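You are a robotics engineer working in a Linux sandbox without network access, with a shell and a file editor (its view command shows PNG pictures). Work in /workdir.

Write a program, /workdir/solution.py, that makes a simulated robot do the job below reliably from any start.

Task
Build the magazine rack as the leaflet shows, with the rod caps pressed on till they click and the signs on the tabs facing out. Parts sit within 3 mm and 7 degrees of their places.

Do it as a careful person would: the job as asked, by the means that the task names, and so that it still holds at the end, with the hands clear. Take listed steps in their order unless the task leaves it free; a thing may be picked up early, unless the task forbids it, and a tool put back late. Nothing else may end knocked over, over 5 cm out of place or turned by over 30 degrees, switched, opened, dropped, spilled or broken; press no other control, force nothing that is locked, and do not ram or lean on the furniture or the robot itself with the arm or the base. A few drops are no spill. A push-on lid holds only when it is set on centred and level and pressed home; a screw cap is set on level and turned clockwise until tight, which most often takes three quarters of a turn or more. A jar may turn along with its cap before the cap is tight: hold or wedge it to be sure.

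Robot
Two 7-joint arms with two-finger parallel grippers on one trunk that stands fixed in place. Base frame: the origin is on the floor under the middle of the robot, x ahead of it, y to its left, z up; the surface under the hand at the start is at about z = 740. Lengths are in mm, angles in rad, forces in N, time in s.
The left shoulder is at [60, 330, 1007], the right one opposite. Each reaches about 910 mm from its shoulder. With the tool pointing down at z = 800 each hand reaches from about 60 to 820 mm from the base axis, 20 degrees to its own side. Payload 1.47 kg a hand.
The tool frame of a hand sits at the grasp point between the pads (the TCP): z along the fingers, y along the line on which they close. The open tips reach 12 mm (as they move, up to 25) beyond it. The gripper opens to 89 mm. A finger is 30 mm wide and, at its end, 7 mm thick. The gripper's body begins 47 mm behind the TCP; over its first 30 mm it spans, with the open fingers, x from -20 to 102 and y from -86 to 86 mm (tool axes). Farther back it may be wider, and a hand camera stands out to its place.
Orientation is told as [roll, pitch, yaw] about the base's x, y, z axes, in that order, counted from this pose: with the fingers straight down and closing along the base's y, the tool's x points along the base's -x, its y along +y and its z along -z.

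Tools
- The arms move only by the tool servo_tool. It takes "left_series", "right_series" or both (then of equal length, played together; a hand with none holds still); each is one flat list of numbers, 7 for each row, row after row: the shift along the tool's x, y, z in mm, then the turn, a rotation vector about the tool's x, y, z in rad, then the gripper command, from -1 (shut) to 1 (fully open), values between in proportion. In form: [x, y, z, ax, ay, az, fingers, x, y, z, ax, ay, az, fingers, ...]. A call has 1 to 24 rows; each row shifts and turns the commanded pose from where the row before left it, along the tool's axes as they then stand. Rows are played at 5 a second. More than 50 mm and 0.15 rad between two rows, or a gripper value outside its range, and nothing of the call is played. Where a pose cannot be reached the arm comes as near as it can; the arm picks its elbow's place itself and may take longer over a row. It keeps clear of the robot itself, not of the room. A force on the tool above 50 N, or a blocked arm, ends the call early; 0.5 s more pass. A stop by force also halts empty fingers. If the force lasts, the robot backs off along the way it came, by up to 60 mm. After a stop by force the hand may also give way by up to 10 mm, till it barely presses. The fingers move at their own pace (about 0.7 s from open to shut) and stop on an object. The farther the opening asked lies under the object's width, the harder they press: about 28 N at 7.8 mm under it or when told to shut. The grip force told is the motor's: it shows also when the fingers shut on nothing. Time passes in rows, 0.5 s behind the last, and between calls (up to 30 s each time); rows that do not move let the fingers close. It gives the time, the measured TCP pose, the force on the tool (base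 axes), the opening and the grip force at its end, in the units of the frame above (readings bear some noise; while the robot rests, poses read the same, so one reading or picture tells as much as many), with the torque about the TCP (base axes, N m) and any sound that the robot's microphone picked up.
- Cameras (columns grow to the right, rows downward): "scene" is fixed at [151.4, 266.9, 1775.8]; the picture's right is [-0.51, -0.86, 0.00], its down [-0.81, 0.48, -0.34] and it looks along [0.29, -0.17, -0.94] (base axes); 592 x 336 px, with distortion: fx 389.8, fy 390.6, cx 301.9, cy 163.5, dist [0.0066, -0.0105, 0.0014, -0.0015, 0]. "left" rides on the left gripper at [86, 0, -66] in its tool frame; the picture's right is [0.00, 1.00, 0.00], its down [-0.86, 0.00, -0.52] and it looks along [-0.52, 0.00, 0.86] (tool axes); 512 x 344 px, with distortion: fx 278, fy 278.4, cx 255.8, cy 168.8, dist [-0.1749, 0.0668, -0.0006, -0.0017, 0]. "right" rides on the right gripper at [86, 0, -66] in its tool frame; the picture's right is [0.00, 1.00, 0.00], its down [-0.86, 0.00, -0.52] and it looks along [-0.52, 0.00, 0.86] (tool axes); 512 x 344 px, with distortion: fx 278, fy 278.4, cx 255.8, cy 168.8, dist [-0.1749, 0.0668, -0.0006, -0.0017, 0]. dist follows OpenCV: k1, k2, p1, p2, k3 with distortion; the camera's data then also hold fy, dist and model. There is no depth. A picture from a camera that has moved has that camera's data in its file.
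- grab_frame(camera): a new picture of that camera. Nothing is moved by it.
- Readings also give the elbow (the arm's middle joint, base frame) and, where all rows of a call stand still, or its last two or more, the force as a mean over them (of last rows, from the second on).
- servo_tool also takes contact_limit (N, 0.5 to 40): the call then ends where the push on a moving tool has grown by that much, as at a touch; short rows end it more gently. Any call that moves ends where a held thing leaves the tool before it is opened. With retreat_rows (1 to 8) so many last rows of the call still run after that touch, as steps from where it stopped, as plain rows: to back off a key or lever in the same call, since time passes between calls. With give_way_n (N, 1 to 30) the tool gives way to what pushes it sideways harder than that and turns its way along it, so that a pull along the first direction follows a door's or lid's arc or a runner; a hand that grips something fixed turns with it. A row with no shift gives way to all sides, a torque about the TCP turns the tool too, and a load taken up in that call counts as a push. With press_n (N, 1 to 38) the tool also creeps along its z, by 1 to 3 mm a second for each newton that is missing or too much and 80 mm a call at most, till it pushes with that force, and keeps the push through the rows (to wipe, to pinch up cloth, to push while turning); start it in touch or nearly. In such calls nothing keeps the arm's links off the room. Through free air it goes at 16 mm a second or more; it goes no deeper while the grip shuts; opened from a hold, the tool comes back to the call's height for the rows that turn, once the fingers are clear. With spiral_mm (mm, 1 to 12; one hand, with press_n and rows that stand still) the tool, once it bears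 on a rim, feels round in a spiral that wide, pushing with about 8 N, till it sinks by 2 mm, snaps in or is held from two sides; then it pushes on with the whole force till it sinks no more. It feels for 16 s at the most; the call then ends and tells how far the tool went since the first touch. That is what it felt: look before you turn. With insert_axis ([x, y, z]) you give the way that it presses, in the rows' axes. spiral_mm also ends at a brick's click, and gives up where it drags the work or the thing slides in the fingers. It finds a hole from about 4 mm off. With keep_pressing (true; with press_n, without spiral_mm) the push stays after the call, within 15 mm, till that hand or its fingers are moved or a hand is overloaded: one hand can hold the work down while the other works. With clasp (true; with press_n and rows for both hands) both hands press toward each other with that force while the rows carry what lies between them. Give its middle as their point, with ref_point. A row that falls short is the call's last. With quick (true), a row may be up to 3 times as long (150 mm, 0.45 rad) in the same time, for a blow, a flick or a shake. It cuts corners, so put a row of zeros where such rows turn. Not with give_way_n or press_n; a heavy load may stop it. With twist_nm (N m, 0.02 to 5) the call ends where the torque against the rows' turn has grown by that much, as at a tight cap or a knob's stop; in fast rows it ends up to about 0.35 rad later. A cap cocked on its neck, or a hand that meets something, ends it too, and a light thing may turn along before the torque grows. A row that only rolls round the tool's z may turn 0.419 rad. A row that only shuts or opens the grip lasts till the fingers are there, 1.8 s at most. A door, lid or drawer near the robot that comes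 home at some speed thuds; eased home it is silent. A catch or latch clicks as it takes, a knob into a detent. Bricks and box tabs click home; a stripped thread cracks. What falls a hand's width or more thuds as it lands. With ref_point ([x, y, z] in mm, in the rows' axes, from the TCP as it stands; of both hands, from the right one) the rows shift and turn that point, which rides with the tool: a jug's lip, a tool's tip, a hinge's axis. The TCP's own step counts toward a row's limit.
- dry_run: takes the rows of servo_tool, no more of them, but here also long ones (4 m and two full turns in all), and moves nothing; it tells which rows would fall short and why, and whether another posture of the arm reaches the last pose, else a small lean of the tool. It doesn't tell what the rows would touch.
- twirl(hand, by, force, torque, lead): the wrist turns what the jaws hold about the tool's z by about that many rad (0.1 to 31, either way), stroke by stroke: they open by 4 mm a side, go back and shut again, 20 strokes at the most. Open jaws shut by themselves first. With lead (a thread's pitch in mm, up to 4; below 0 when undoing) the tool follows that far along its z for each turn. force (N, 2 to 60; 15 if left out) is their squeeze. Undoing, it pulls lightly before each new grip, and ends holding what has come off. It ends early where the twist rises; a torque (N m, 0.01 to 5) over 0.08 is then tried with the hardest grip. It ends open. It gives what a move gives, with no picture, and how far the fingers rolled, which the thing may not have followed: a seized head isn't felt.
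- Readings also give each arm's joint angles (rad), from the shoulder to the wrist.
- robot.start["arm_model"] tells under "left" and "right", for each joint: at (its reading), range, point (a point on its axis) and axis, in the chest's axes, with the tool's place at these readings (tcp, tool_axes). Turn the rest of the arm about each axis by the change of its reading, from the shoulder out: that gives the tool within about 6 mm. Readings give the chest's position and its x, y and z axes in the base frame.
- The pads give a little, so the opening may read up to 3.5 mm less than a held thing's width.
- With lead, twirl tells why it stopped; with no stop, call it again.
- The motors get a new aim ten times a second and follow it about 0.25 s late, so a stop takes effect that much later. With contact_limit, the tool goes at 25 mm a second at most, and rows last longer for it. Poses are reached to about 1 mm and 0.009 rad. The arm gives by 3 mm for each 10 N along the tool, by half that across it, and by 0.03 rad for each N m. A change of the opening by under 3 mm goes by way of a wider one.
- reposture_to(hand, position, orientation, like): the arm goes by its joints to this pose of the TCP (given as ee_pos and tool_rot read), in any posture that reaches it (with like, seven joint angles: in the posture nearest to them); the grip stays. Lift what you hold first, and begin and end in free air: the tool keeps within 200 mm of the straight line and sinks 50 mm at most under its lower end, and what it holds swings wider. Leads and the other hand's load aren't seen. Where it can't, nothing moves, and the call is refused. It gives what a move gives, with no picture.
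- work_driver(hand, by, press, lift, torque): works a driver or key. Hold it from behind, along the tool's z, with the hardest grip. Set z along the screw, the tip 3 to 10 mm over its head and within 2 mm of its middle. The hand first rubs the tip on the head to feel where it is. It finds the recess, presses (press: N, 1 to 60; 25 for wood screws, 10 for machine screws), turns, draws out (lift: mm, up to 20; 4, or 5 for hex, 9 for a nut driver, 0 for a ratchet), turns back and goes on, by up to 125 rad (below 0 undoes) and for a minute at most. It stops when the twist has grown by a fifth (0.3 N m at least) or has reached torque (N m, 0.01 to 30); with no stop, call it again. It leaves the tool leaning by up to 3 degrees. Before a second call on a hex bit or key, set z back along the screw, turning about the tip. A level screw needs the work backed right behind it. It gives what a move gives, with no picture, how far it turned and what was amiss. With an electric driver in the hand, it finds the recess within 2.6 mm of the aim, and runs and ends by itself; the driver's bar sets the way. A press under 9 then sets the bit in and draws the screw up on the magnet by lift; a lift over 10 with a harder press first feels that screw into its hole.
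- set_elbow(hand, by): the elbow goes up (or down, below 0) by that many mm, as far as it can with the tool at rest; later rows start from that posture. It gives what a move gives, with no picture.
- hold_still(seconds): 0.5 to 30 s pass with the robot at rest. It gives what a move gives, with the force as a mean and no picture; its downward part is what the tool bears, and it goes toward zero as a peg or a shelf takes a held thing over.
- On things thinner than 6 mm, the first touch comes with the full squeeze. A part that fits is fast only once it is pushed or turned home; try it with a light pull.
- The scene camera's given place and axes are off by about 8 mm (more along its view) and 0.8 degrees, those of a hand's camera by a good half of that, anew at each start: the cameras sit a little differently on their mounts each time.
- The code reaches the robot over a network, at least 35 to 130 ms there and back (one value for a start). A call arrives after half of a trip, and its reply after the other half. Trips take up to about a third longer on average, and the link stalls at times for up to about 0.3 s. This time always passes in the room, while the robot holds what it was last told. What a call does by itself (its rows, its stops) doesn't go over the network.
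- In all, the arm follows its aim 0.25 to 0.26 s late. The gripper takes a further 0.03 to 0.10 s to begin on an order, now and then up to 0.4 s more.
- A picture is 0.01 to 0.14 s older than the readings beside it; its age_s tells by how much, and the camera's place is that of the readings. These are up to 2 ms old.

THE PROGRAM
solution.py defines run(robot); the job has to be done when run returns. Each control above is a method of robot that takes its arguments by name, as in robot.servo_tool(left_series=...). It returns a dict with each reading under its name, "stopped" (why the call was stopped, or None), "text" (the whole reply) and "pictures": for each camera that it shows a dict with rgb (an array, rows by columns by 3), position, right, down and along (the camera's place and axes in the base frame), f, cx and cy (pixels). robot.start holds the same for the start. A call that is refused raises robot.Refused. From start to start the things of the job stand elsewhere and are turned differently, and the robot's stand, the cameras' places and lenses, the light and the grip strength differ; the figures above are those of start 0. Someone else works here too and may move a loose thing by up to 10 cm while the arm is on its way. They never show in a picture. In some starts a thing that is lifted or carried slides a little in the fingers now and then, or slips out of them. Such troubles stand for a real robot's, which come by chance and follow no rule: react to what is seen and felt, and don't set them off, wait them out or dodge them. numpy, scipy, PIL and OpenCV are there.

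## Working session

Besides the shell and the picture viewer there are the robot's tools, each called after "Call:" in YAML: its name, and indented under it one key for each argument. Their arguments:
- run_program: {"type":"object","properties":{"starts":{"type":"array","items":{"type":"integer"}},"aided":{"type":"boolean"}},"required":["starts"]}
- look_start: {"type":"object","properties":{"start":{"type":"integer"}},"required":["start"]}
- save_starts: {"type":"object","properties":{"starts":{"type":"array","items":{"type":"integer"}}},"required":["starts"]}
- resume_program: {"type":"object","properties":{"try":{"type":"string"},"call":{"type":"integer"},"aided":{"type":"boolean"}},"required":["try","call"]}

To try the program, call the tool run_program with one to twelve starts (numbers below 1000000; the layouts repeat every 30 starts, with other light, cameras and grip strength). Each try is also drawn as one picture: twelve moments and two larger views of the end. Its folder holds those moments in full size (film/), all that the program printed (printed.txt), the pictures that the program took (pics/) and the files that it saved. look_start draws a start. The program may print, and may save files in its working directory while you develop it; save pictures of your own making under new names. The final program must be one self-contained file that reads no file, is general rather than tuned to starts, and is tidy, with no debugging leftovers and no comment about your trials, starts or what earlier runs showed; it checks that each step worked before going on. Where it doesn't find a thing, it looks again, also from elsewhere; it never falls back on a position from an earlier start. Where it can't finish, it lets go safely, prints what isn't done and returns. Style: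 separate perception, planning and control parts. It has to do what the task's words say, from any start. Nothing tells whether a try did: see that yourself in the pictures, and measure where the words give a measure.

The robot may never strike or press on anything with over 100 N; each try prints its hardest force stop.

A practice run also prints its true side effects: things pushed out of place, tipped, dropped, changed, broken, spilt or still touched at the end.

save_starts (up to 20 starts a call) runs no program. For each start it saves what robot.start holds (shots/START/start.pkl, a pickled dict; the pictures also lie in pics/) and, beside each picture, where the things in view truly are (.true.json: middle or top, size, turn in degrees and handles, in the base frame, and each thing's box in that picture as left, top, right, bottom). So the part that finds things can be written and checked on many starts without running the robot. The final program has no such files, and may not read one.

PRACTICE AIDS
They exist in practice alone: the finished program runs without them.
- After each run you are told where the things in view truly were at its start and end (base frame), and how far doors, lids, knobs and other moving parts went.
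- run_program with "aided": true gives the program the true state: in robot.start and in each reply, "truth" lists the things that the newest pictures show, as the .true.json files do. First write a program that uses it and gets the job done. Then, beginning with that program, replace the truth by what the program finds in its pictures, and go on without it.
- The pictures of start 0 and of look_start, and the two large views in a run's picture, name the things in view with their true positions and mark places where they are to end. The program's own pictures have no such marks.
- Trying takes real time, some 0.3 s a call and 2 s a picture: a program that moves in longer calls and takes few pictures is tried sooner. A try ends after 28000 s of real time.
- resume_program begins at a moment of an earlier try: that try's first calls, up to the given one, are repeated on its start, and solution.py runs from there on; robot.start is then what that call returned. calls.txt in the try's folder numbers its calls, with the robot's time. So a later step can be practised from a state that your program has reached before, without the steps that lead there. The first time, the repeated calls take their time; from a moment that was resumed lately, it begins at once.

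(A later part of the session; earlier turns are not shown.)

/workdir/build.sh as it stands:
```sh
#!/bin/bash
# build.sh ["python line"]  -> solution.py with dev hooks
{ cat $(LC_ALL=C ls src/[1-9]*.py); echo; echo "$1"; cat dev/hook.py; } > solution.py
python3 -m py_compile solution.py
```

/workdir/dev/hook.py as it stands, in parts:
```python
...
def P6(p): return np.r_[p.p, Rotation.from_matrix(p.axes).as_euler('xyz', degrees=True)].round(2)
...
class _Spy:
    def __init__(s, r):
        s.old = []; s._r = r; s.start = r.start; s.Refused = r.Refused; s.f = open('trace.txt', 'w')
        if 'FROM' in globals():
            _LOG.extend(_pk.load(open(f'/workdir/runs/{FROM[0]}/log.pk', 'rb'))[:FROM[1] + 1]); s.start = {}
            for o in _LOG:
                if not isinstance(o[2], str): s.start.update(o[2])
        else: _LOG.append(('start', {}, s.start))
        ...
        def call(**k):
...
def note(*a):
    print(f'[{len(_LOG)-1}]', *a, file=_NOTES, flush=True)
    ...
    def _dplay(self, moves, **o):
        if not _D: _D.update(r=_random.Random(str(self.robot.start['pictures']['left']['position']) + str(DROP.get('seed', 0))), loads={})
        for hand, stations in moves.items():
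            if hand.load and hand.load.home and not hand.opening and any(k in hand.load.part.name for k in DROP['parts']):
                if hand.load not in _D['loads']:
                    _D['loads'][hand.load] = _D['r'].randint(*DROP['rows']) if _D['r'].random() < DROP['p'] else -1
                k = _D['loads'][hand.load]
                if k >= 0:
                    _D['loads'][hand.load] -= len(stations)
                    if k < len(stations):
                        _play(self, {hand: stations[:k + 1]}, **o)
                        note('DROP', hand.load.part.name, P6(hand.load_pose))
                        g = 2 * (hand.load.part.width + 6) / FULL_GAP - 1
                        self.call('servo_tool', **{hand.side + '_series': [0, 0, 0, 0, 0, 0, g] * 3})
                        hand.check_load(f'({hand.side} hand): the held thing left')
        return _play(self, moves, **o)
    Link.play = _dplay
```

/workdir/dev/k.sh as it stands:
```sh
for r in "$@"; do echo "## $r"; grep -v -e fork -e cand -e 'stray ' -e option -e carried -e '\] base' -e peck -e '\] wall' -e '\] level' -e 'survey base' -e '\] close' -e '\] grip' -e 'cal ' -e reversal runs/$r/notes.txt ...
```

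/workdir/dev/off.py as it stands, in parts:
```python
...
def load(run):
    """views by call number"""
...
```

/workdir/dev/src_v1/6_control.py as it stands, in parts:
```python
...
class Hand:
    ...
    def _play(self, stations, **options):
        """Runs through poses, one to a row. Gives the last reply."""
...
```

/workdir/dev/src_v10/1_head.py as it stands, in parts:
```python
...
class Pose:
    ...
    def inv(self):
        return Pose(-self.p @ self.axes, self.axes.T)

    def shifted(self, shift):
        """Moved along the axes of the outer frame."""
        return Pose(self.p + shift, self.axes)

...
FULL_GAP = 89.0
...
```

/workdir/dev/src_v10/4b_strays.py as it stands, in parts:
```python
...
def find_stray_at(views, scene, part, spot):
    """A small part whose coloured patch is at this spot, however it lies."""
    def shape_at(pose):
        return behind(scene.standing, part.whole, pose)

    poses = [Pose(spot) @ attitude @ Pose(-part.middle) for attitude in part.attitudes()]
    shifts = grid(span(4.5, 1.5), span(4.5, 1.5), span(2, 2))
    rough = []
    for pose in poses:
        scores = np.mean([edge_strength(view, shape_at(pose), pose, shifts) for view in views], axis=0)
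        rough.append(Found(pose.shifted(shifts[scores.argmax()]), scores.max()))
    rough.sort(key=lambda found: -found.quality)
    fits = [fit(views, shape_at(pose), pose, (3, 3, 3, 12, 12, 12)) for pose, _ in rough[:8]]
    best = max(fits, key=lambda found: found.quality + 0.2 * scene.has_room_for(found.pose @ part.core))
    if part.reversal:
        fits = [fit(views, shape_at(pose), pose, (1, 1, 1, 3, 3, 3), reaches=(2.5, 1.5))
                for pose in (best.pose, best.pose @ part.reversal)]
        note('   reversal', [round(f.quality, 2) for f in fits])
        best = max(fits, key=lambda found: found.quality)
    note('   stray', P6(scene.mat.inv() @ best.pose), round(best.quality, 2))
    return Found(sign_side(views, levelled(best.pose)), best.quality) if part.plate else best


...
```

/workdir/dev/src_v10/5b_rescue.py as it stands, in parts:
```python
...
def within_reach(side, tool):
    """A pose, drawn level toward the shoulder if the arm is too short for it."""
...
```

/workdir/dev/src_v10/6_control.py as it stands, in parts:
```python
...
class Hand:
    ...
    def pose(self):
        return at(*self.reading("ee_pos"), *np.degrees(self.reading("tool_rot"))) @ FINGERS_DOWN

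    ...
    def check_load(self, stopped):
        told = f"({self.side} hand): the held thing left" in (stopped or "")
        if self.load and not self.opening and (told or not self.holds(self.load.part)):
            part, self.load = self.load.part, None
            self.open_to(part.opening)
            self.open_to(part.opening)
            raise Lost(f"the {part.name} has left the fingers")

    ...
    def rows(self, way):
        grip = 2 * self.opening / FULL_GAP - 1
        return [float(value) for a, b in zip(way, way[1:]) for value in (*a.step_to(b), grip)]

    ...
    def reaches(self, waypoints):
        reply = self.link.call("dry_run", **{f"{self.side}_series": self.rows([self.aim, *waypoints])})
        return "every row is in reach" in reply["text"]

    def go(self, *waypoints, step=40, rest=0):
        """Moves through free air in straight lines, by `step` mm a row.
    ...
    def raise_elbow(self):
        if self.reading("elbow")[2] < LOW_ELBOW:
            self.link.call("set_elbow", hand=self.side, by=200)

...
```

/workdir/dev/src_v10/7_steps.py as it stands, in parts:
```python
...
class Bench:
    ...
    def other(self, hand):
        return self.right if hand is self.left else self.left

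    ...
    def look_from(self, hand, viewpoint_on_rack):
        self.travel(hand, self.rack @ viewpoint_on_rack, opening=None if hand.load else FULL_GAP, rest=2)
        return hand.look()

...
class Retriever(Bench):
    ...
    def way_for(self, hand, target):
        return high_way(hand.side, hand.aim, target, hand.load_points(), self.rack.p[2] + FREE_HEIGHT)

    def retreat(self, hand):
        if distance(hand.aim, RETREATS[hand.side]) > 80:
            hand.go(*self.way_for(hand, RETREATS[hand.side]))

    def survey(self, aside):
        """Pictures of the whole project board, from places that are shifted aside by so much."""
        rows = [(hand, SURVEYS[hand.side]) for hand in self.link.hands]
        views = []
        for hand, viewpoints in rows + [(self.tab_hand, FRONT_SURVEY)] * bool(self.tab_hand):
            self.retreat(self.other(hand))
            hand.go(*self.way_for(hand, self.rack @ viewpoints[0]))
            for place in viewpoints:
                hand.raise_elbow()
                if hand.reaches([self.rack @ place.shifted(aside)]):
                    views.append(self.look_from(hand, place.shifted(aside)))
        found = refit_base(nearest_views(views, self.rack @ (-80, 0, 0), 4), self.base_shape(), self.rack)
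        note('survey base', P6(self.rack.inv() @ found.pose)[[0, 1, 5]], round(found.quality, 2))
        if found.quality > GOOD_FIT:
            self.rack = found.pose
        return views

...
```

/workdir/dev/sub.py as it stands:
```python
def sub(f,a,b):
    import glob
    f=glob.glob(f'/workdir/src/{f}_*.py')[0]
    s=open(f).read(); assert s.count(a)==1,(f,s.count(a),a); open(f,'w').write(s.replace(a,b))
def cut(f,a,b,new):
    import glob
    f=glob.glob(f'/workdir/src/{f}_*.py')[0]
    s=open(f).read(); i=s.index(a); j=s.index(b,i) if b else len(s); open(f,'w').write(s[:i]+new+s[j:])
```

```bash
cd /workdir; cat > /tmp/e.py <<'EOF'
exec(open('dev/sub.py').read())
sub('7','''            self.retreat(self.other(hand))
            hand.go(*self.way_for(hand, self.rack @ viewpoints[0]))
            for place in viewpoints:
                hand.raise_elbow()
                if hand.reaches([self.rack @ place.shifted(aside)]):
                    views.append(self.look_from(hand, place.shifted(aside)))
''','''            tools = [within_reach(hand.side, self.rack @ place.shifted(aside)) for place in viewpoints]
            self.retreat(self.other(hand))
            hand.go(*self.way_for(hand, tools[0]))
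            for tool in tools:
                hand.raise_elbow()
                if hand.reaches([tool]):
                    views.append(self.look_from(hand, self.rack.inv() @ tool))
''')
sub('4b','''        best = max(fits, key=lambda found: found.quality)
    note('   stray', P6(scene.mat.inv() @ best.pose), round(best.quality, 2))''','''        on_foot = 0.06 if part.plate else 0.0      # a tab that stands hardly shows which end is up
        best = max(fits, key=lambda found: found.quality + on_foot * found.pose.axes[2, 2])
    note('   stray', P6(scene.mat.inv() @ best.pose), round(best.quality, 2))''')
s=open('dev/hook.py').read()
old=s[s.index("                        _play(self, {hand: stations[:k + 1]}, **o)"):s.index("                        hand.check_load(f'(")]
new='''                        g = 2 * (hand.load.part.width + 6) / FULL_GAP - 1
                        if DROP.get('moving') and not o:
                            way = [hand.aim, *stations[:min(k + 3, 21)]]; rows = hand.rows(way) + [0, 0, 0, 0, 0, 0, g] * 2
                            for j in range(min(k, len(way) - 2), len(way) - 1): rows[7 * j + 6] = g
                            note('DROP', hand.load.part.name, P6(way[min(k + 1, len(way) - 1)] @ hand.load.held))
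                            self.call('servo_tool', **{hand.side + '_series': rows}); hand.aim = hand.pose
                        else:
                            _play(self, {hand: stations[:k + 1]}, **o)
                            note('DROP', hand.load.part.name, P6(hand.load_pose))
                            self.call('servo_tool', **{hand.side + '_series': [0, 0, 0, 0, 0, 0, g] * 3})
'''
open('dev/hook.py','w').write(s.replace(old,new))
EOF
python3 /tmp/e.py; python3 -W ignore dev/ts.py -p '054*' | cut -c1-200; grep -h "===== green tab" runs/054*/notes.txt; grep -A14 "===== green tab" runs/054_start10/notes.txt | cut -c1-150;  sed -n '/^32[0-9] /p;/^33[0-9] /p' runs/054_start10/trace.txt | cut -c1-140
```

```text
054_start1_465 pink tab 8s lack 0 pin[-135, 20, 22, 90, 0, 92]
054_start27_480 yellow tab 11s lack 0 yel[-137, -46, 21, 0, 1, 90]
     -1.0 right grasp [ -0.   7.  43.   0. -13. -90.] open 48 axis [ 0.23 -0.02 -0.97] at [-144.  -46.   64.] 0.1s
     1.7 right grasp [ -0.  13.  40.   0. -29. -90.] open 48 axis [ 0.49 -0.02 -0.87] at [-151.  -46.   61.] 0.2s
054_start27_600 blue tab 9s lack 0 blu[-134, -56, 18, -1, -23, 91]
     -1.0 right grasp [ -0.   7.  43.   0. -13. -90.] open 48 axis [ 0.23  0.38 -0.89] at [-141.  -73.   57.] 0.1s
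     2.2 right grasp [ -0.  15.  43.   0. -29. -90.] open 48 axis [ 0.49  0.35 -0.8 ] at [-148.  -73.   57.] 0.5s
054_start3_425 pink tab 33s lack 1 
054_start7_110 divider 2 32s lack 0 div[1, 259, 14, -24, 0, 0]
     2.9 right grasp [-131.    0.   32.    0.  -40.    0.] open 22 axis [ 0.64 -0.31 -0.7 ] at [-130.  272.   44.] 5.3s
     2.3 right grasp [-133.    0.   29.   -0.   65.  180.] open 22 axis [ 0.91 -0.17 -0.39] at [-132.  270.   41.] 5.9s
     2.8 right grasp [-131.    0.   52.    0.   40.  180.] open 22 axis [ 0.64 -0.31 -0.7 ] at [-130.  280.   62.] 7.0s
     2.9 right grasp [-133.    0.   29.   -0.   65.  180.] open 29 axis [ 0.89 -0.36 -0.3 ] at [-132.  274.   39.] 8.7s
054_start7_186 divider 2 37s lack 0 div[-32, 259, 14, -24, 0, 0]
     2.2 left grasp [-112.    0.  130.    0.    0.  180.] open 26 axis [-0.   -0.21 -0.98] at [-144.  308.  134.] 5.2s
     1.6 left grasp [-112.    0.  130.    0.    0.  180.] open 22 axis [ 0.   -0.41 -0.91] at [-144.  311.  133.] 5.7s
     2.8 right grasp [-131.    0.   72.    0.   40.  180.] open 22 axis [ 0.64 -0.31 -0.7 ] at [-163.  288.   80.] 7.6s
     2.9 right grasp [-131.    0.  112.    0.   40.  180.] open 22 axis [ 0.64 -0.31 -0.7 ] at [-163.  304.  117.] 8.0s
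054_start7_636 green tab 10s lack 0 gre[-139, -220, 2, -1, 0, 92]
     -1.0 left grasp [ -0.   7.  43.   0. -13. -90.] open 48 axis [ 0.24  0.01 -0.97] at [-146. -221.   45.] 0.1s
     1.7 left grasp [ -0.  13.  40.   0. -29. -90.] open 48 axis [ 0.49  0.02 -0.87] at [-152. -221.   42.] 0.3s
[352] ===== green tab
[339] ===== green tab
[378] ===== green tab
[346] ===== green tab
[325] ===== green tab
[551] ===== green tab
[339] ===== green tab
[345] cand [ 405.04 -230.93  748.26    0.16   -0.01   90.52] 0.95
[347] close green tab [-109.46 -291.14  -20.49    0.16    0.     89.49] 1.0
[351] grip 0 31.9 [-0.28  0.23  1.27  0.26  0.06 -0.13]
[355] held [-0.   -0.15 -0.03 -0.18  0.   -0.  ] 0.97
[355] base [-0.2   0.21  0.01] 0.84
[359] peck 0.0 True [-14.61   1.07  -0.82] [-0.7, -0.6, 0.5]
[361] peck -0.1 True [-14.47  -0.26  -0.91] [0.2, -0.2, 0.1]
[363] peck 0.1 True [-14.42  -0.15  -0.7 ] [-0.4, 0.1, -0.2]
[365] peck 0.4 True [-14.02   1.35  -0.9 ] [0.5, -0.1, 0.3]
[367] peck -1.0 False [-13.56  -0.24  -3.83] [2.6, 0.6, 0.0]
[368] wall False -2.0 [-1.1, 1.6, 1.1]
[369] level [ 0.18 -0.05 -5.38 -0.35 -7.19 -0.04] [-0.4, 2.8, 0.2] [0.13, -0.02, 0.02]
[370] level [ 0.08 -0.05 -5.38 -0.35 -7.19 -0.04] [0.0, 2.3, 1.4] [0.09, -0.01, 0.0]
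[374] pressed 0 True [1.28 0.46 0.45] [0.2, 0.0, -0.4]
320 servo {'contact_limit': 4} t480.9 l n7 [481.9, -20.6, 933.7] [ -0.1   0.  180. ] F[0.2, -0.2, -0.2] T[0.0, -0.02, 0.03] g20.4 e1274
321 servo  t482.1 l n2 [481.9, -20.6, 933.8] [ -0.1   0.  180. ] F[-0.7, -0.7, -0.2] T[0.04, 0.0, 0.02] g9.1 e1274
322 servo  t483.7 l n5 [482.9, -25.4, 934.4] [ -0.1   0.  180. ] F[-1.1, -0.5, 0.0] T[0.01, 0.01, 0.0] g9.1 e1269
323 servo  t484.9 l n2 [482.8, -25.3, 934.4] [ -0.1   0.  180. ] F[0.6, 0.6, 0.5] T[0.02, 0.0, 0.02] g18.5 e1269
324 servo  t486.1 l n3 [481.5, -25.1, 959.1] [  0.   0. 180.] F[-0.2, -0.4, -0.3] T[0.02, 0.01, -0.01] g18.5 e1273
325 servo  t486.9 l n1 [482.9, -24.9, 973.9] [  -0.1    0.  -180. ] F[-0.6, 0.0, 0.2] T[0.01, 0.01, 0.03] g18.5 e1274
326 servo  t488.7 l n6 [502.1, 100.3, 1071.6] [  0.1  26.1 179.9] F[0.1, 0.8, -0.2] T[-0.01, -0.03, 0.01] g88.7 e1303
327 grab_ {'camera': 'left'}
328 servo  t490.5 l n5 [515.4, 288.9, 1058.5] [  0.2   0.3 179.9] F[1.0, 0.1, -0.2] T[0.05, 0.02, 0.04] g88.7 e1303
329 servo  t491.7 r n2 [638.2, -53.3, 856.7] [ -0.2 -25.2  90. ] F[0.6, 1.1, -0.2] T[-0.01, 0.0, 0.01] g40.3 e1174
330 servo  t493.1 r n4 [637.2, -73.9, 901.9] [ -0.3 -25.2  90.1] F[-0.7, 0.2, 0.3] T[0.0, 0.0, -0.01] g40.3 e1187
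331 servo  t494.1 r n2 [637.7, -71.7, 973.9] [ -0.2 -25.1  90. ] F[-0.5, -0.5, -0.8] T[-0.02, -0.04, -0.01] g40.3 e1206
332 servo  t496.3 r n8 [529.1, -58.0, 1029.5] [ 0.1 16.5 89.9] F[-0.2, 0.5, -0.8] T[-0.01, -0.05, 0.01] g88.2 e1245
333 grab_ {'camera': 'right'}
334 servo  t498.6 r n8 [515.1, -340.8, 1061.8] [ 0.  -0.2 90.3] F[-0.3, -0.1, -0.4] T[-0.05, 0.0, 0.02] g88.2 e1304
335 servo  t500.4 l n6 [505.7, 173.8, 1068.7] [   0.    26.3 -179.9] F[-0.2, 0.4, -1.4] T[0.0, 0.0, -0.02] g88.7 e1299
336 grab_ {'camera': 'left'}
337 servo  t502.8 l n8 [505.6, -53.0, 1067.3] [ -0.2  26.1 180. ] F[-0.3, 0.5, -0.1] T[0.01, 0.0, 0.0] g88.7 e1290
338 grab_ {'camera': 'left'}
339 servo  t505.3 l n9 [516.1, 294.1, 1061.1] [ -0.1   0.1 179.8] F[0.2, 0.6, -0.1] T[0.01, -0.02, 0.02] g88.7 e1302
```

```bash
cd /workdir; python3 - <<'EOF'
s=open('dev/hook.py').read()
s=s.replace("""        if 'FROM' in globals():
            _LOG""","""        if 'FROMS' in globals():
            def off(f):
                t = [l for l in open(f'/workdir/runs/{f[0]}/trace.txt') if l.startswith(f'{f[1]} ')][0]
                return abs(float(t.split(' t')[1].split()[0]) - r.start['time_s'])
            globals()['FROM'] = min(FROMS, key=off)
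        if 'FROM' in globals():
            _LOG""",1)
open('dev/hook.py','w').write(s)
EOF
for x in "1 352" "10 339" "23 378" "27 346" "3 325" "7 551"; do set -- $x; grep "===== green" runs/054_start$1/notes.txt; grep "^$2 " runs/054_start$1/trace.txt | cut -c1-40; done
./build.sh "import warnings; warnings.filterwarnings('ignore','Gimbal'); DROP=dict(parts=('tab',),p=1,rows=(4,20),seed=3,moving=1); FROMS=[('054_start%d'%a,b,'green tab') for a,b in ((1,352),(10,339),(23,378),(27,346),(3,325),(7,551))]"
```

```text
[352] ===== green tab
352 servo  t537.2 l n9 [416.5, 441.5, 10
[339] ===== green tab
339 servo  t505.3 l n9 [516.1, 294.1, 10
[378] ===== green tab
378 servo  t575.5 l n9 [465.5, 240.7, 10
[346] ===== green tab
346 servo  t516.9 l n9 [515.7, 391.1, 10
[325] ===== green tab
325 servo  t495.7 l n9 [463.7, 289.6, 10
[551] ===== green tab
551 servo  t880.1 l n9 [413.2, 290.0, 10
```

Call:
resume_program:
  try: "054_start10"
  call: 339

```text
start 10: the program crashed; ended at 505 s after 0 calls; force stops 0; side effects: none; picture: runs/055_start10/film.png
truly, at the start (base frame, mm): end board middle [515.0, 367.0, 829.0], turned -90.0 degrees; divider middle [515.0, 415.0, 811.0], turned -90.0 degrees; divider middle [515.0, 319.0, 811.0], turned -90.0 degrees; divider middle [515.0, 223.0, 811.0], turned -90.0 degrees; end board middle [515.0, 271.0, 829.0], turned -90.0 degrees; tie rod middle [566.0, -205.0, 767.0], turned 0.0 degrees; tie rod middle [636.0, -205.0, 767.0], turned 0.0 degrees; season tab middle [405.0, -231.0, 769.0], turned -90.0 degrees; season tab middle [405.0, -105.0, 769.0], turned -90.0 degrees; season tab middle [405.0, -294.0, 769.0], turned -90.0 degrees; season tab middle [405.0, -168.0, 769.0], turned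 -90.0 degrees; rod cap middle [490.0, -159.0, 760.0], turned -90.0 degrees; rod cap middle [490.0, -239.0, 760.0], turned -90.0 degrees; rack base middle [515.0, 60.0, 759.0], turned -90.0 degrees; rack project board middle [515.0, 60.0, 754.0], turned -90.0 degrees
truly, at the end (base frame, mm): end board middle [527.0, 144.0, 839.0], turned -90.0 degrees; divider middle [527.0, 60.0, 821.0], turned -90.0 degrees; divider middle [527.0, 102.0, 821.0], turned -90.0 degrees; divider middle [526.0, 18.0, 821.0], turned -90.0 degrees; end board middle [526.0, -24.0, 839.0], turned -90.0 degrees; tie rod middle [638.0, 58.0, 843.0], turned 0.0 degrees; tie rod middle [414.0, 58.0, 843.0], turned 0.0 degrees; season tab middle [405.0, -231.0, 769.0], turned -90.0 degrees; season tab middle [405.0, -105.0, 769.0], turned -90.0 degrees; season tab middle [405.0, -294.0, 769.0], turned -90.0 degrees; season tab middle [405.0, -168.0, 769.0], turned -90.0 degrees; rod cap middle [414.0, 161.0, 843.0], turned 180.0 degrees; rod cap middle [639.0, 161.0, 843.0], turned 179.0 degrees; rack base middle [515.0, 60.0, 759.0], turned -90.0 degrees; rack project board middle [515.0, 60.0, 754.0], turned -90.0 degrees
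Traceback (most recent call last):
  File "solution.py", line 2700, in run
    try: _run(_Spy(robot))
         ~~~~^^^^^^^^^^^^^
  File "solution.py", line 2643, in run
    builder.carry_out(step)
    ~~~~~~~~~~~~~~~~~^^^^^^
  File "solution.py", line 2593, in carry_out
    step.action()
    ~~~~~~~~~~~^^
  File "solution.py", line 2359, in set_tab
    self.choose_tab_hand()
    ~~~~~~~~~~~~~~~~~~~~^^
  File "solution.py", line 2350, in choose_tab_hand
    self.park(self.left)
    ~~~~~~~~~^^^^^^^^^^^
  File "solution.py", line 1846, in park
    self.travel(hand, self.mat @ at(z=BASE_SIZE[2]) @ PARKING[hand.side])
    ~~~~~~~~~~~^^^^^^^^^^^^^^^^^^^^^^^^^^^^^^^^^^^^^^^^^^^^^^^^^^^^^^^^^^
  File "solution.py", line 1839, in travel
    hand.go(*corners, step=step, rest=rest)
    ~~~~~~~^^^^^^^^^^^^^^^^^^^^^^^^^^^^^^^^
  File "solution.py", line 1777, in go
    stopped = self.link.play({self: self._stations(waypoints, step) + [waypoints[-1]] * rest})
  File "solution.py", line 2731, in _dplay
    if not _D: _D.update(r=_random.Random(str(self.robot.start['pictures']['left']['position']) + str(DROP.get('seed', 0))), loads={})
                                              ~~~~~~~~~~~~~~~~~~~~~~~~~~~~^^^^^^^^
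KeyError: 'left'
```

Call:
resume_program:
  try: "054_start1"
  call: 352

```text
start 1: the program crashed; ended at 537 s after 0 calls; force stops 0; side effects: none; picture: runs/056_start1/film.png
truly, at the start (base frame, mm): end board middle [415.0, 517.0, 829.0], turned -90.0 degrees; divider middle [415.0, 565.0, 811.0], turned -90.0 degrees; divider middle [415.0, 469.0, 811.0], turned -90.0 degrees; divider middle [415.0, 373.0, 811.0], turned -90.0 degrees; end board middle [415.0, 421.0, 829.0], turned -90.0 degrees; tie rod middle [465.0, -55.0, 767.0], turned 0.0 degrees; tie rod middle [535.0, -55.0, 767.0], turned 0.0 degrees; season tab middle [305.0, -81.0, 769.0], turned -90.0 degrees; season tab middle [305.0, 45.0, 769.0], turned -90.0 degrees; season tab middle [305.0, -144.0, 769.0], turned -90.0 degrees; season tab middle [305.0, -18.0, 769.0], turned -90.0 degrees; rod cap middle [390.0, -9.0, 760.0], turned -90.0 degrees; rod cap middle [390.0, -89.0, 760.0], turned -90.0 degrees; rack base middle [415.0, 210.0, 759.0], turned -90.0 degrees; rack leaflet middle [762.0, 327.0, 873.0], turned -101.0 degrees; rack project board middle [415.0, 210.0, 754.0], turned -90.0 degrees
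truly, at the end (base frame, mm): end board middle [427.0, 294.0, 839.0], turned -90.0 degrees; divider middle [427.0, 168.0, 821.0], turned -90.0 degrees; divider middle [427.0, 252.0, 821.0], turned -90.0 degrees; divider middle [427.0, 210.0, 821.0], turned -90.0 degrees; end board middle [427.0, 126.0, 839.0], turned -90.0 degrees; tie rod middle [539.0, 208.0, 843.0], turned 0.0 degrees; tie rod middle [315.0, 206.0, 843.0], turned 0.0 degrees; season tab middle [305.0, -81.0, 769.0], turned -90.0 degrees; season tab middle [305.0, 45.0, 769.0], turned -90.0 degrees; season tab middle [305.0, -144.0, 769.0], turned -90.0 degrees; season tab middle [305.0, -18.0, 769.0], turned -90.0 degrees; rod cap middle [315.0, 309.0, 843.0], turned 1.0 degrees; rack base middle [415.0, 210.0, 759.0], turned -90.0 degrees; rack project board middle [415.0, 210.0, 754.0], turned -90.0 degrees; rack leaflet middle [762.0, 327.0, 873.0], turned -101.0 degrees
Traceback (most recent call last):
  File "solution.py", line 2700, in run
    try: _run(_Spy(robot))
         ~~~~^^^^^^^^^^^^^
  File "solution.py", line 2643, in run
    builder.carry_out(step)
    ~~~~~~~~~~~~~~~~~^^^^^^
  File "solution.py", line 2593, in carry_out
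    step.action()
    ~~~~~~~~~~~^^
  File "solution.py", line 2359, in set_tab
    self.choose_tab_hand()
    ~~~~~~~~~~~~~~~~~~~~^^
  File "solution.py", line 2350, in choose_tab_hand
    self.park(self.left)
    ~~~~~~~~~^^^^^^^^^^^
  File "solution.py", line 1846, in park
    self.travel(hand, self.mat @ at(z=BASE_SIZE[2]) @ PARKING[hand.side])
    ~~~~~~~~~~~^^^^^^^^^^^^^^^^^^^^^^^^^^^^^^^^^^^^^^^^^^^^^^^^^^^^^^^^^^
  File "solution.py", line 1839, in travel
    hand.go(*corners, step=step, rest=rest)
    ~~~~~~~^^^^^^^^^^^^^^^^^^^^^^^^^^^^^^^^
  File "solution.py", line 1777, in go
    stopped = self.link.play({self: self._stations(waypoints, step) + [waypoints[-1]] * rest})
  File "solution.py", line 2731, in _dplay
    if not _D: _D.update(r=_random.Random(str(self.robot.start['pictures']['left']['position']) + str(DROP.get('seed', 0))), loads={})
                                              ~~~~~~~~~~~~~~~~~~~~~~~~~~~~^^^^^^^^
KeyError: 'left'
```

Call:
resume_program:
  try: "054_start23"
  call: 378

```text
start 23: the program crashed; ended at 575 s after 0 calls; force stops 0; side effects: none; picture: runs/057_start23/film.png
truly, at the start (base frame, mm): end board middle [465.0, 317.0, 829.0], turned -90.0 degrees; divider middle [465.0, 365.0, 811.0], turned -90.0 degrees; divider middle [465.0, 269.0, 811.0], turned -90.0 degrees; divider middle [465.0, 173.0, 811.0], turned -90.0 degrees; end board middle [465.0, 221.0, 829.0], turned -90.0 degrees; tie rod middle [516.0, -255.0, 767.0], turned 0.0 degrees; tie rod middle [586.0, -255.0, 767.0], turned 0.0 degrees; season tab middle [355.0, -281.0, 769.0], turned -90.0 degrees; season tab middle [355.0, -155.0, 769.0], turned -90.0 degrees; season tab middle [355.0, -344.0, 769.0], turned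 -90.0 degrees; season tab middle [355.0, -218.0, 769.0], turned -90.0 degrees; rod cap middle [440.0, -209.0, 760.0], turned -90.0 degrees; rod cap middle [440.0, -289.0, 760.0], turned -90.0 degrees; rack base middle [465.0, 10.0, 759.0], turned -90.0 degrees; rack project board middle [465.0, 10.0, 754.0], turned -90.0 degrees; rack leaflet middle [787.0, 20.0, 873.0], turned -99.0 degrees
truly, at the end (base frame, mm): end board middle [477.0, 94.0, 839.0], turned -90.0 degrees; divider middle [477.0, -32.0, 821.0], turned -90.0 degrees; divider middle [477.0, 10.0, 821.0], turned -90.0 degrees; divider middle [477.0, 52.0, 821.0], turned -90.0 degrees; end board middle [477.0, -74.0, 839.0], turned -90.0 degrees; tie rod middle [589.0, 8.0, 843.0], turned 0.0 degrees; tie rod middle [365.0, 8.0, 843.0], turned 0.0 degrees; season tab middle [355.0, -281.0, 769.0], turned -90.0 degrees; season tab middle [355.0, -155.0, 769.0], turned -90.0 degrees; season tab middle [355.0, -344.0, 769.0], turned -90.0 degrees; season tab middle [355.0, -218.0, 769.0], turned -90.0 degrees; rod cap middle [589.0, 111.0, 843.0], turned 1.0 degrees; rod cap middle [365.0, 111.0, 843.0], turned 178.0 degrees; rack base middle [465.0, 10.0, 759.0], turned -90.0 degrees; rack project board middle [465.0, 10.0, 754.0], turned -90.0 degrees; rack leaflet middle [787.0, 20.0, 873.0], turned -99.0 degrees
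Traceback (most recent call last):
  File "solution.py", line 2700, in run
    try: _run(_Spy(robot))
         ~~~~^^^^^^^^^^^^^
  File "solution.py", line 2643, in run
    builder.carry_out(step)
    ~~~~~~~~~~~~~~~~~^^^^^^
  File "solution.py", line 2593, in carry_out
    step.action()
    ~~~~~~~~~~~^^
  File "solution.py", line 2359, in set_tab
    self.choose_tab_hand()
    ~~~~~~~~~~~~~~~~~~~~^^
  File "solution.py", line 2350, in choose_tab_hand
    self.park(self.left)
    ~~~~~~~~~^^^^^^^^^^^
  File "solution.py", line 1846, in park
    self.travel(hand, self.mat @ at(z=BASE_SIZE[2]) @ PARKING[hand.side])
    ~~~~~~~~~~~^^^^^^^^^^^^^^^^^^^^^^^^^^^^^^^^^^^^^^^^^^^^^^^^^^^^^^^^^^
  File "solution.py", line 1839, in travel
    hand.go(*corners, step=step, rest=rest)
    ~~~~~~~^^^^^^^^^^^^^^^^^^^^^^^^^^^^^^^^
  File "solution.py", line 1777, in go
    stopped = self.link.play({self: self._stations(waypoints, step) + [waypoints[-1]] * rest})
  File "solution.py", line 2731, in _dplay
    if not _D: _D.update(r=_random.Random(str(self.robot.start['pictures']['left']['position']) + str(DROP.get('seed', 0))), loads={})
                                              ~~~~~~~~~~~~~~~~~~~~~~~~~~~~^^^^^^^^
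KeyError: 'left'
```

```bash
cd /workdir; ls runs | tail -4; grep -n "within_reach(hand.side, self.rack" src/7_steps.py; grep -n on_foot src/4b_strays.py; sed -i "s/_random.Random(str(self.robot.start\['pictures'\]\['left'\]\['position'\]) + /_random.Random(str(_LOG[0][2]['pictures']['left']['position']) + /" dev/hook.py; sed -n '/^if .DROP. in/,$p' dev/hook.py; ./build.sh "import warnings; warnings.filterwarnings('ignore','Gimbal'); DROP=dict(parts=('tab',),p=1,rows=(4,20),seed=3,moving=1); FROMS=[('054_start%d'%a,b,'green tab') for a,b in ((1,352),(10,339),(23,378),(27,346),(3,325),(7,551))]"
```

```text
054_start7
055_start10
056_start1
057_start23
183:            tools = [within_reach(hand.side, self.rack @ place.shifted(aside)) for place in viewpoints]
235:        on_foot = 0.06 if part.plate else 0.0      # a tab that stands hardly shows which end is up
236:        best = max(fits, key=lambda found: found.quality + on_foot * found.pose.axes[2, 2])
if 'DROP' in globals():
    import random as _random
    _play = Link.play; _D = {}
    def _dplay(self, moves, **o):
        if not _D: _D.update(r=_random.Random(str(_LOG[0][2]['pictures']['left']['position']) + str(DROP.get('seed', 0))), loads={})
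        for hand, stations in moves.items():
            if hand.load and hand.load.home and not hand.opening and any(k in hand.load.part.name for k in DROP['parts']):
                if hand.load not in _D['loads']:
                    _D['loads'][hand.load] = _D['r'].randint(*DROP['rows']) if _D['r'].random() < DROP['p'] else -1
                k = _D['loads'][hand.load]
                if k >= 0:
                    _D['loads'][hand.load] -= len(stations)
                    if k < len(stations):
                        g = 2 * (hand.load.part.width + 6) / FULL_GAP - 1
                        if DROP.get('moving') and not o:
                            way = [hand.aim, *stations[:min(k + 3, 21)]]; rows = hand.rows(way) + [0, 0, 0, 0, 0, 0, g] * 2
                            for j in range(min(k, len(way) - 2), len(way) - 1): rows[7 * j + 6] = g
                            note('DROP', hand.load.part.name, P6(way[min(k + 1, len(way) - 1)] @ hand.load.held))
                            self.call('servo_tool', **{hand.side + '_series': rows}); hand.aim = hand.pose
                        else:
                            _play(self, {hand: stations[:k + 1]}, **o)
                            note('DROP', hand.load.part.name, P6(hand.load_pose))
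                            self.call('servo_tool', **{hand.side + '_series': [0, 0, 0, 0, 0, 0, g] * 3})
                        hand.check_load(f'({hand.side} hand): the held thing left')
        return _play(self, moves, **o)
    Link.play = _dplay
```

Call:
resume_program:
  try: "054_start23"
  call: 378

```text
start 23: the program ran to its end; ended at 830 s after 183 calls; force stops 0; side effects: none; picture: runs/058_start23/film.png
truly, at the start (base frame, mm): end board middle [465.0, 317.0, 829.0], turned -90.0 degrees; divider middle [465.0, 365.0, 811.0], turned -90.0 degrees; divider middle [465.0, 269.0, 811.0], turned -90.0 degrees; divider middle [465.0, 173.0, 811.0], turned -90.0 degrees; end board middle [465.0, 221.0, 829.0], turned -90.0 degrees; tie rod middle [516.0, -255.0, 767.0], turned 0.0 degrees; tie rod middle [586.0, -255.0, 767.0], turned 0.0 degrees; season tab middle [355.0, -281.0, 769.0], turned -90.0 degrees; season tab middle [355.0, -155.0, 769.0], turned -90.0 degrees; season tab middle [355.0, -344.0, 769.0], turned -90.0 degrees; season tab middle [355.0, -218.0, 769.0], turned -90.0 degrees; rod cap middle [440.0, -209.0, 760.0], turned -90.0 degrees; rod cap middle [440.0, -289.0, 760.0], turned -90.0 degrees; rack base middle [465.0, 10.0, 759.0], turned -90.0 degrees; rack project board middle [465.0, 10.0, 754.0], turned -90.0 degrees; rack leaflet middle [787.0, 20.0, 873.0], turned -99.0 degrees
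truly, at the end (base frame, mm): end board middle [477.0, 94.0, 839.0], turned -90.0 degrees; divider middle [477.0, -32.0, 821.0], turned -90.0 degrees; divider middle [477.0, 10.0, 821.0], turned -90.0 degrees; divider middle [477.0, 52.0, 821.0], turned -90.0 degrees; end board middle [477.0, -74.0, 839.0], turned -90.0 degrees; tie rod middle [589.0, 8.0, 843.0], turned 0.0 degrees; tie rod middle [365.0, 8.0, 843.0], turned 0.0 degrees; season tab middle [514.0, -227.0, 751.0], turned 77.0 degrees; season tab middle [355.0, -155.0, 769.0], turned -90.0 degrees; season tab middle [355.0, -344.0, 769.0], turned -90.0 degrees; season tab middle [355.0, -218.0, 769.0], turned -90.0 degrees; rod cap middle [365.0, 111.0, 843.0], turned 178.0 degrees; rack base middle [465.0, 10.0, 759.0], turned -90.0 degrees; rack project board middle [465.0, 10.0, 754.0], turned -90.0 degrees; rack leaflet middle [787.0, 20.0, 873.0], turned -99.0 degrees
Looking again, since the green tab has left the fingers.
Stopped at: green tab, since the left hand did not get through: out of reach.
Not done: green tab, pink tab, yellow tab, blue tab
The left hand is not clear, since the left hand did not get through: out of reach
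```

```bash
cd /workdir; W=190 dev/k.sh 058_start23; grep -n "out of reach\|fall short" runs/058_start23/trace.txt | cut -c1-330 | tail -8; tail -12 runs/058_start23/trace.txt | cut -c1-200
```

```text
## 058_start23
[378] ===== green tab
[392] DROP green tab [ 355.04 -281.07  806.85    0.18    0.07   89.47]
[395] Looking again, since the green tab has left the fingers
[461]    sign 0.065
[461] strays [('green tab', [-105.65, -292.48, 13.29, 106.16, -1.18, 90.01])]
[463] pick right grasp [  0.  23.  20. -90.  90.   0.] open 45 scoop 0 axis [-0.28  0.02 -0.96] at [ -80. -293.   30.]
[471] pick in True [ 0.43 -0.34  2.77 -0.18 -0.07 -0.17] [-0.7, -0.4, 1.8]
[474] pick shut 27.1 [-0.1, 0.7, 2.6]
[539]    sign 0.053
[539] strays [('green tab', [-52.95, -252.89, 3.48, 90.01, -0.01, 98.0])]
[541] pick left grasp [  0.  23.  20. -90.  -0.   0.] open 53 scoop 0 axis [ 0.  0. -1.] at [ -33. -250.   26.]
[549] pick in False [ 0.66  0.28  3.56  0.06  0.11 -0.01] [0.1, 0.4, -0.8]
[552] pick shut 40.0 [-0.9, -1.0, 3.2]
[553] pick lifted 30 False 40.0 [-0.6, -0.2, 0.0] [-0.01, 0.03, -0.02]
[559] Stopped at: green tab, since the left hand did not get through: out of reach.
64:442 set_e {'by': 200} t657.0 l n0 [280.7, -275.4, 988.8] [ 0.  13.2  0.2] F[-0.4, -0.2, 0.1] T[0.02, 0.02, -0.01] g88.7 e1175 left hand out of reach, approached as far as the arm can: row 1
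68:446 set_e {'by': 200} t659.3 l n0 [304.9, -260.9, 988.1] [ 0.  13.3  0. ] F[-1.7, 0.1, 0.1] T[-0.03, -0.01, -0.03] g88.7 e1180 left hand out of reach, approached as far as the arm can: row 1
138:516 set_e {'by': 200} t755.7 l n0 [282.4, -276.9, 991.3] [-0.1 13.1  0.2] F[-0.3, -0.4, 0.2] T[0.02, 0.0, 0.0] g88.7 e1167 left hand out of reach, approached as far as the arm can: row 1
142:520 set_e {'by': 200} t758.5 l n0 [282.3, -276.8, 990.3] [-0.1 13.1  0.2] F[-0.3, 0.0, 0.0] T[-0.02, -0.01, -0.03] g88.7 e1168 left hand out of reach, approached as far as the arm can: row 1
146:524 set_e {'by': 200} t761.1 l n0 [306.6, -260.8, 990.0] [ 0.  13.3  0.1] F[-1.5, -0.1, -1.1] T[0.03, -0.06, -0.02] g88.7 e1178 left hand out of reach, approached as far as the arm can: row 1
178:556 servo {'contact_limit': 3} t824.8 l n23 [506.1, -229.5, 867.0] [  -0.1    0.  -100. ] F[0.3, 0.8, 0.4] T[0.0, 0.01, -0.02] g40.0 e1048 left hand out of reach, approached as far as the arm can: row 15 (row 15: the arm is stretched; short by 8.0 mm and 0.0 rad)
181:559 servo  t828.6 l n4 [504.9, -228.6, 874.6] [  -0.1    0.  -100. ] F[-0.1, 0.1, 0.4] T[-0.03, 0.01, 0.0] g52.7 e1055 left hand out of reach, approached as far as the arm can: row 2 (row 2: the arm is stretched; short by 9.0 mm and 0.0 rad)
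182:560 servo  t829.4 l n3 [504.5, -228.0, 881.9] [   0.    -0.1 -100. ] F[1.3, -0.2, 0.6] T[-0.03, 0.01, 0.03] g52.7 e1058 left hand out of reach, approached as far as the arm can: row 1 (row 1: the arm is stretched; short by 27.0 mm and 0.0 rad)
550 servo  t808.1 l n3 [431.1, -241.7, 772.7] [ 0.   0.1 98. ] F[-1.4, -0.8, 2.5] T[0.04, 0.07, 0.0] g44.0 e1128
551 servo  t809.5 l n3 [432.2, -241.8, 773.3] [ 0.2  0.  98. ] F[-0.8, 0.4, 2.7] T[-0.04, -0.03, -0.01] g40.0 e1120
552 servo  t810.5 l n2 [432.2, -241.5, 773.3] [ 0.1  0.1 97.9] F[-0.9, -1.0, 3.2] T[0.05, -0.1, 0.0] g40.0 e1123
553 servo {'contact_limit': 15} t812.3 l n6 [433.4, -240.6, 800.2] [ 0.2  0.  98. ] F[-0.6, -0.2, 0.0] T[-0.01, 0.03, -0.02] g40.0 e1132
554 servo  t817.8 l n24 [469.0, -208.5, 967.7] [  -0.1   -0.2 -140.8] F[0.7, -0.1, 0.2] T[0.05, -0.03, 0.01] g40.0 e1162
555 servo  t819.6 l n6 [478.9, -197.8, 968.5] [   0.    -0.2 -100. ] F[0.2, 0.4, 0.3] T[-0.04, 0.0, 0.01] g40.0 e1172
556 servo {'contact_limit': 3} t824.8 l n23 [506.1, -229.5, 867.0] [  -0.1    0.  -100. ] F[0.3, 0.8, 0.4] T[0.0, 0.01, -0.02] g40.0 e1048 left hand out of reach, approached as far as the arm can: row
557 servo  t826.4 l n4 [506.1, -229.6, 867.1] [  -0.1    0.  -100. ] F[-0.8, -0.2, 0.4] T[0.03, -0.02, 0.0] g42.8 e1048 heard: thud
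558 servo  t827.6 l n2 [506.1, -229.6, 867.1] [  -0.1    0.  -100. ] F[0.9, 0.3, 0.9] T[-0.01, 0.04, 0.03] g52.7 e1048
559 servo  t828.6 l n4 [504.9, -228.6, 874.6] [  -0.1    0.  -100. ] F[-0.1, 0.1, 0.4] T[-0.03, 0.01, 0.0] g52.7 e1055 left hand out of reach, approached as far as the arm can: row 2 (row 2: the arm i
560 servo  t829.4 l n3 [504.5, -228.0, 881.9] [   0.    -0.1 -100. ] F[1.3, -0.2, 0.6] T[-0.03, 0.01, 0.03] g52.7 e1058 left hand out of reach, approached as far as the arm can: row 1 (row 1: the arm 
561 servo  t830.3 r n1 [449.7, -600.0, 1080.0] [ 0.   0.2 90.1] F[-0.8, -0.1, 0.0] T[0.0, -0.02, -0.02] g88.7 e1302
```

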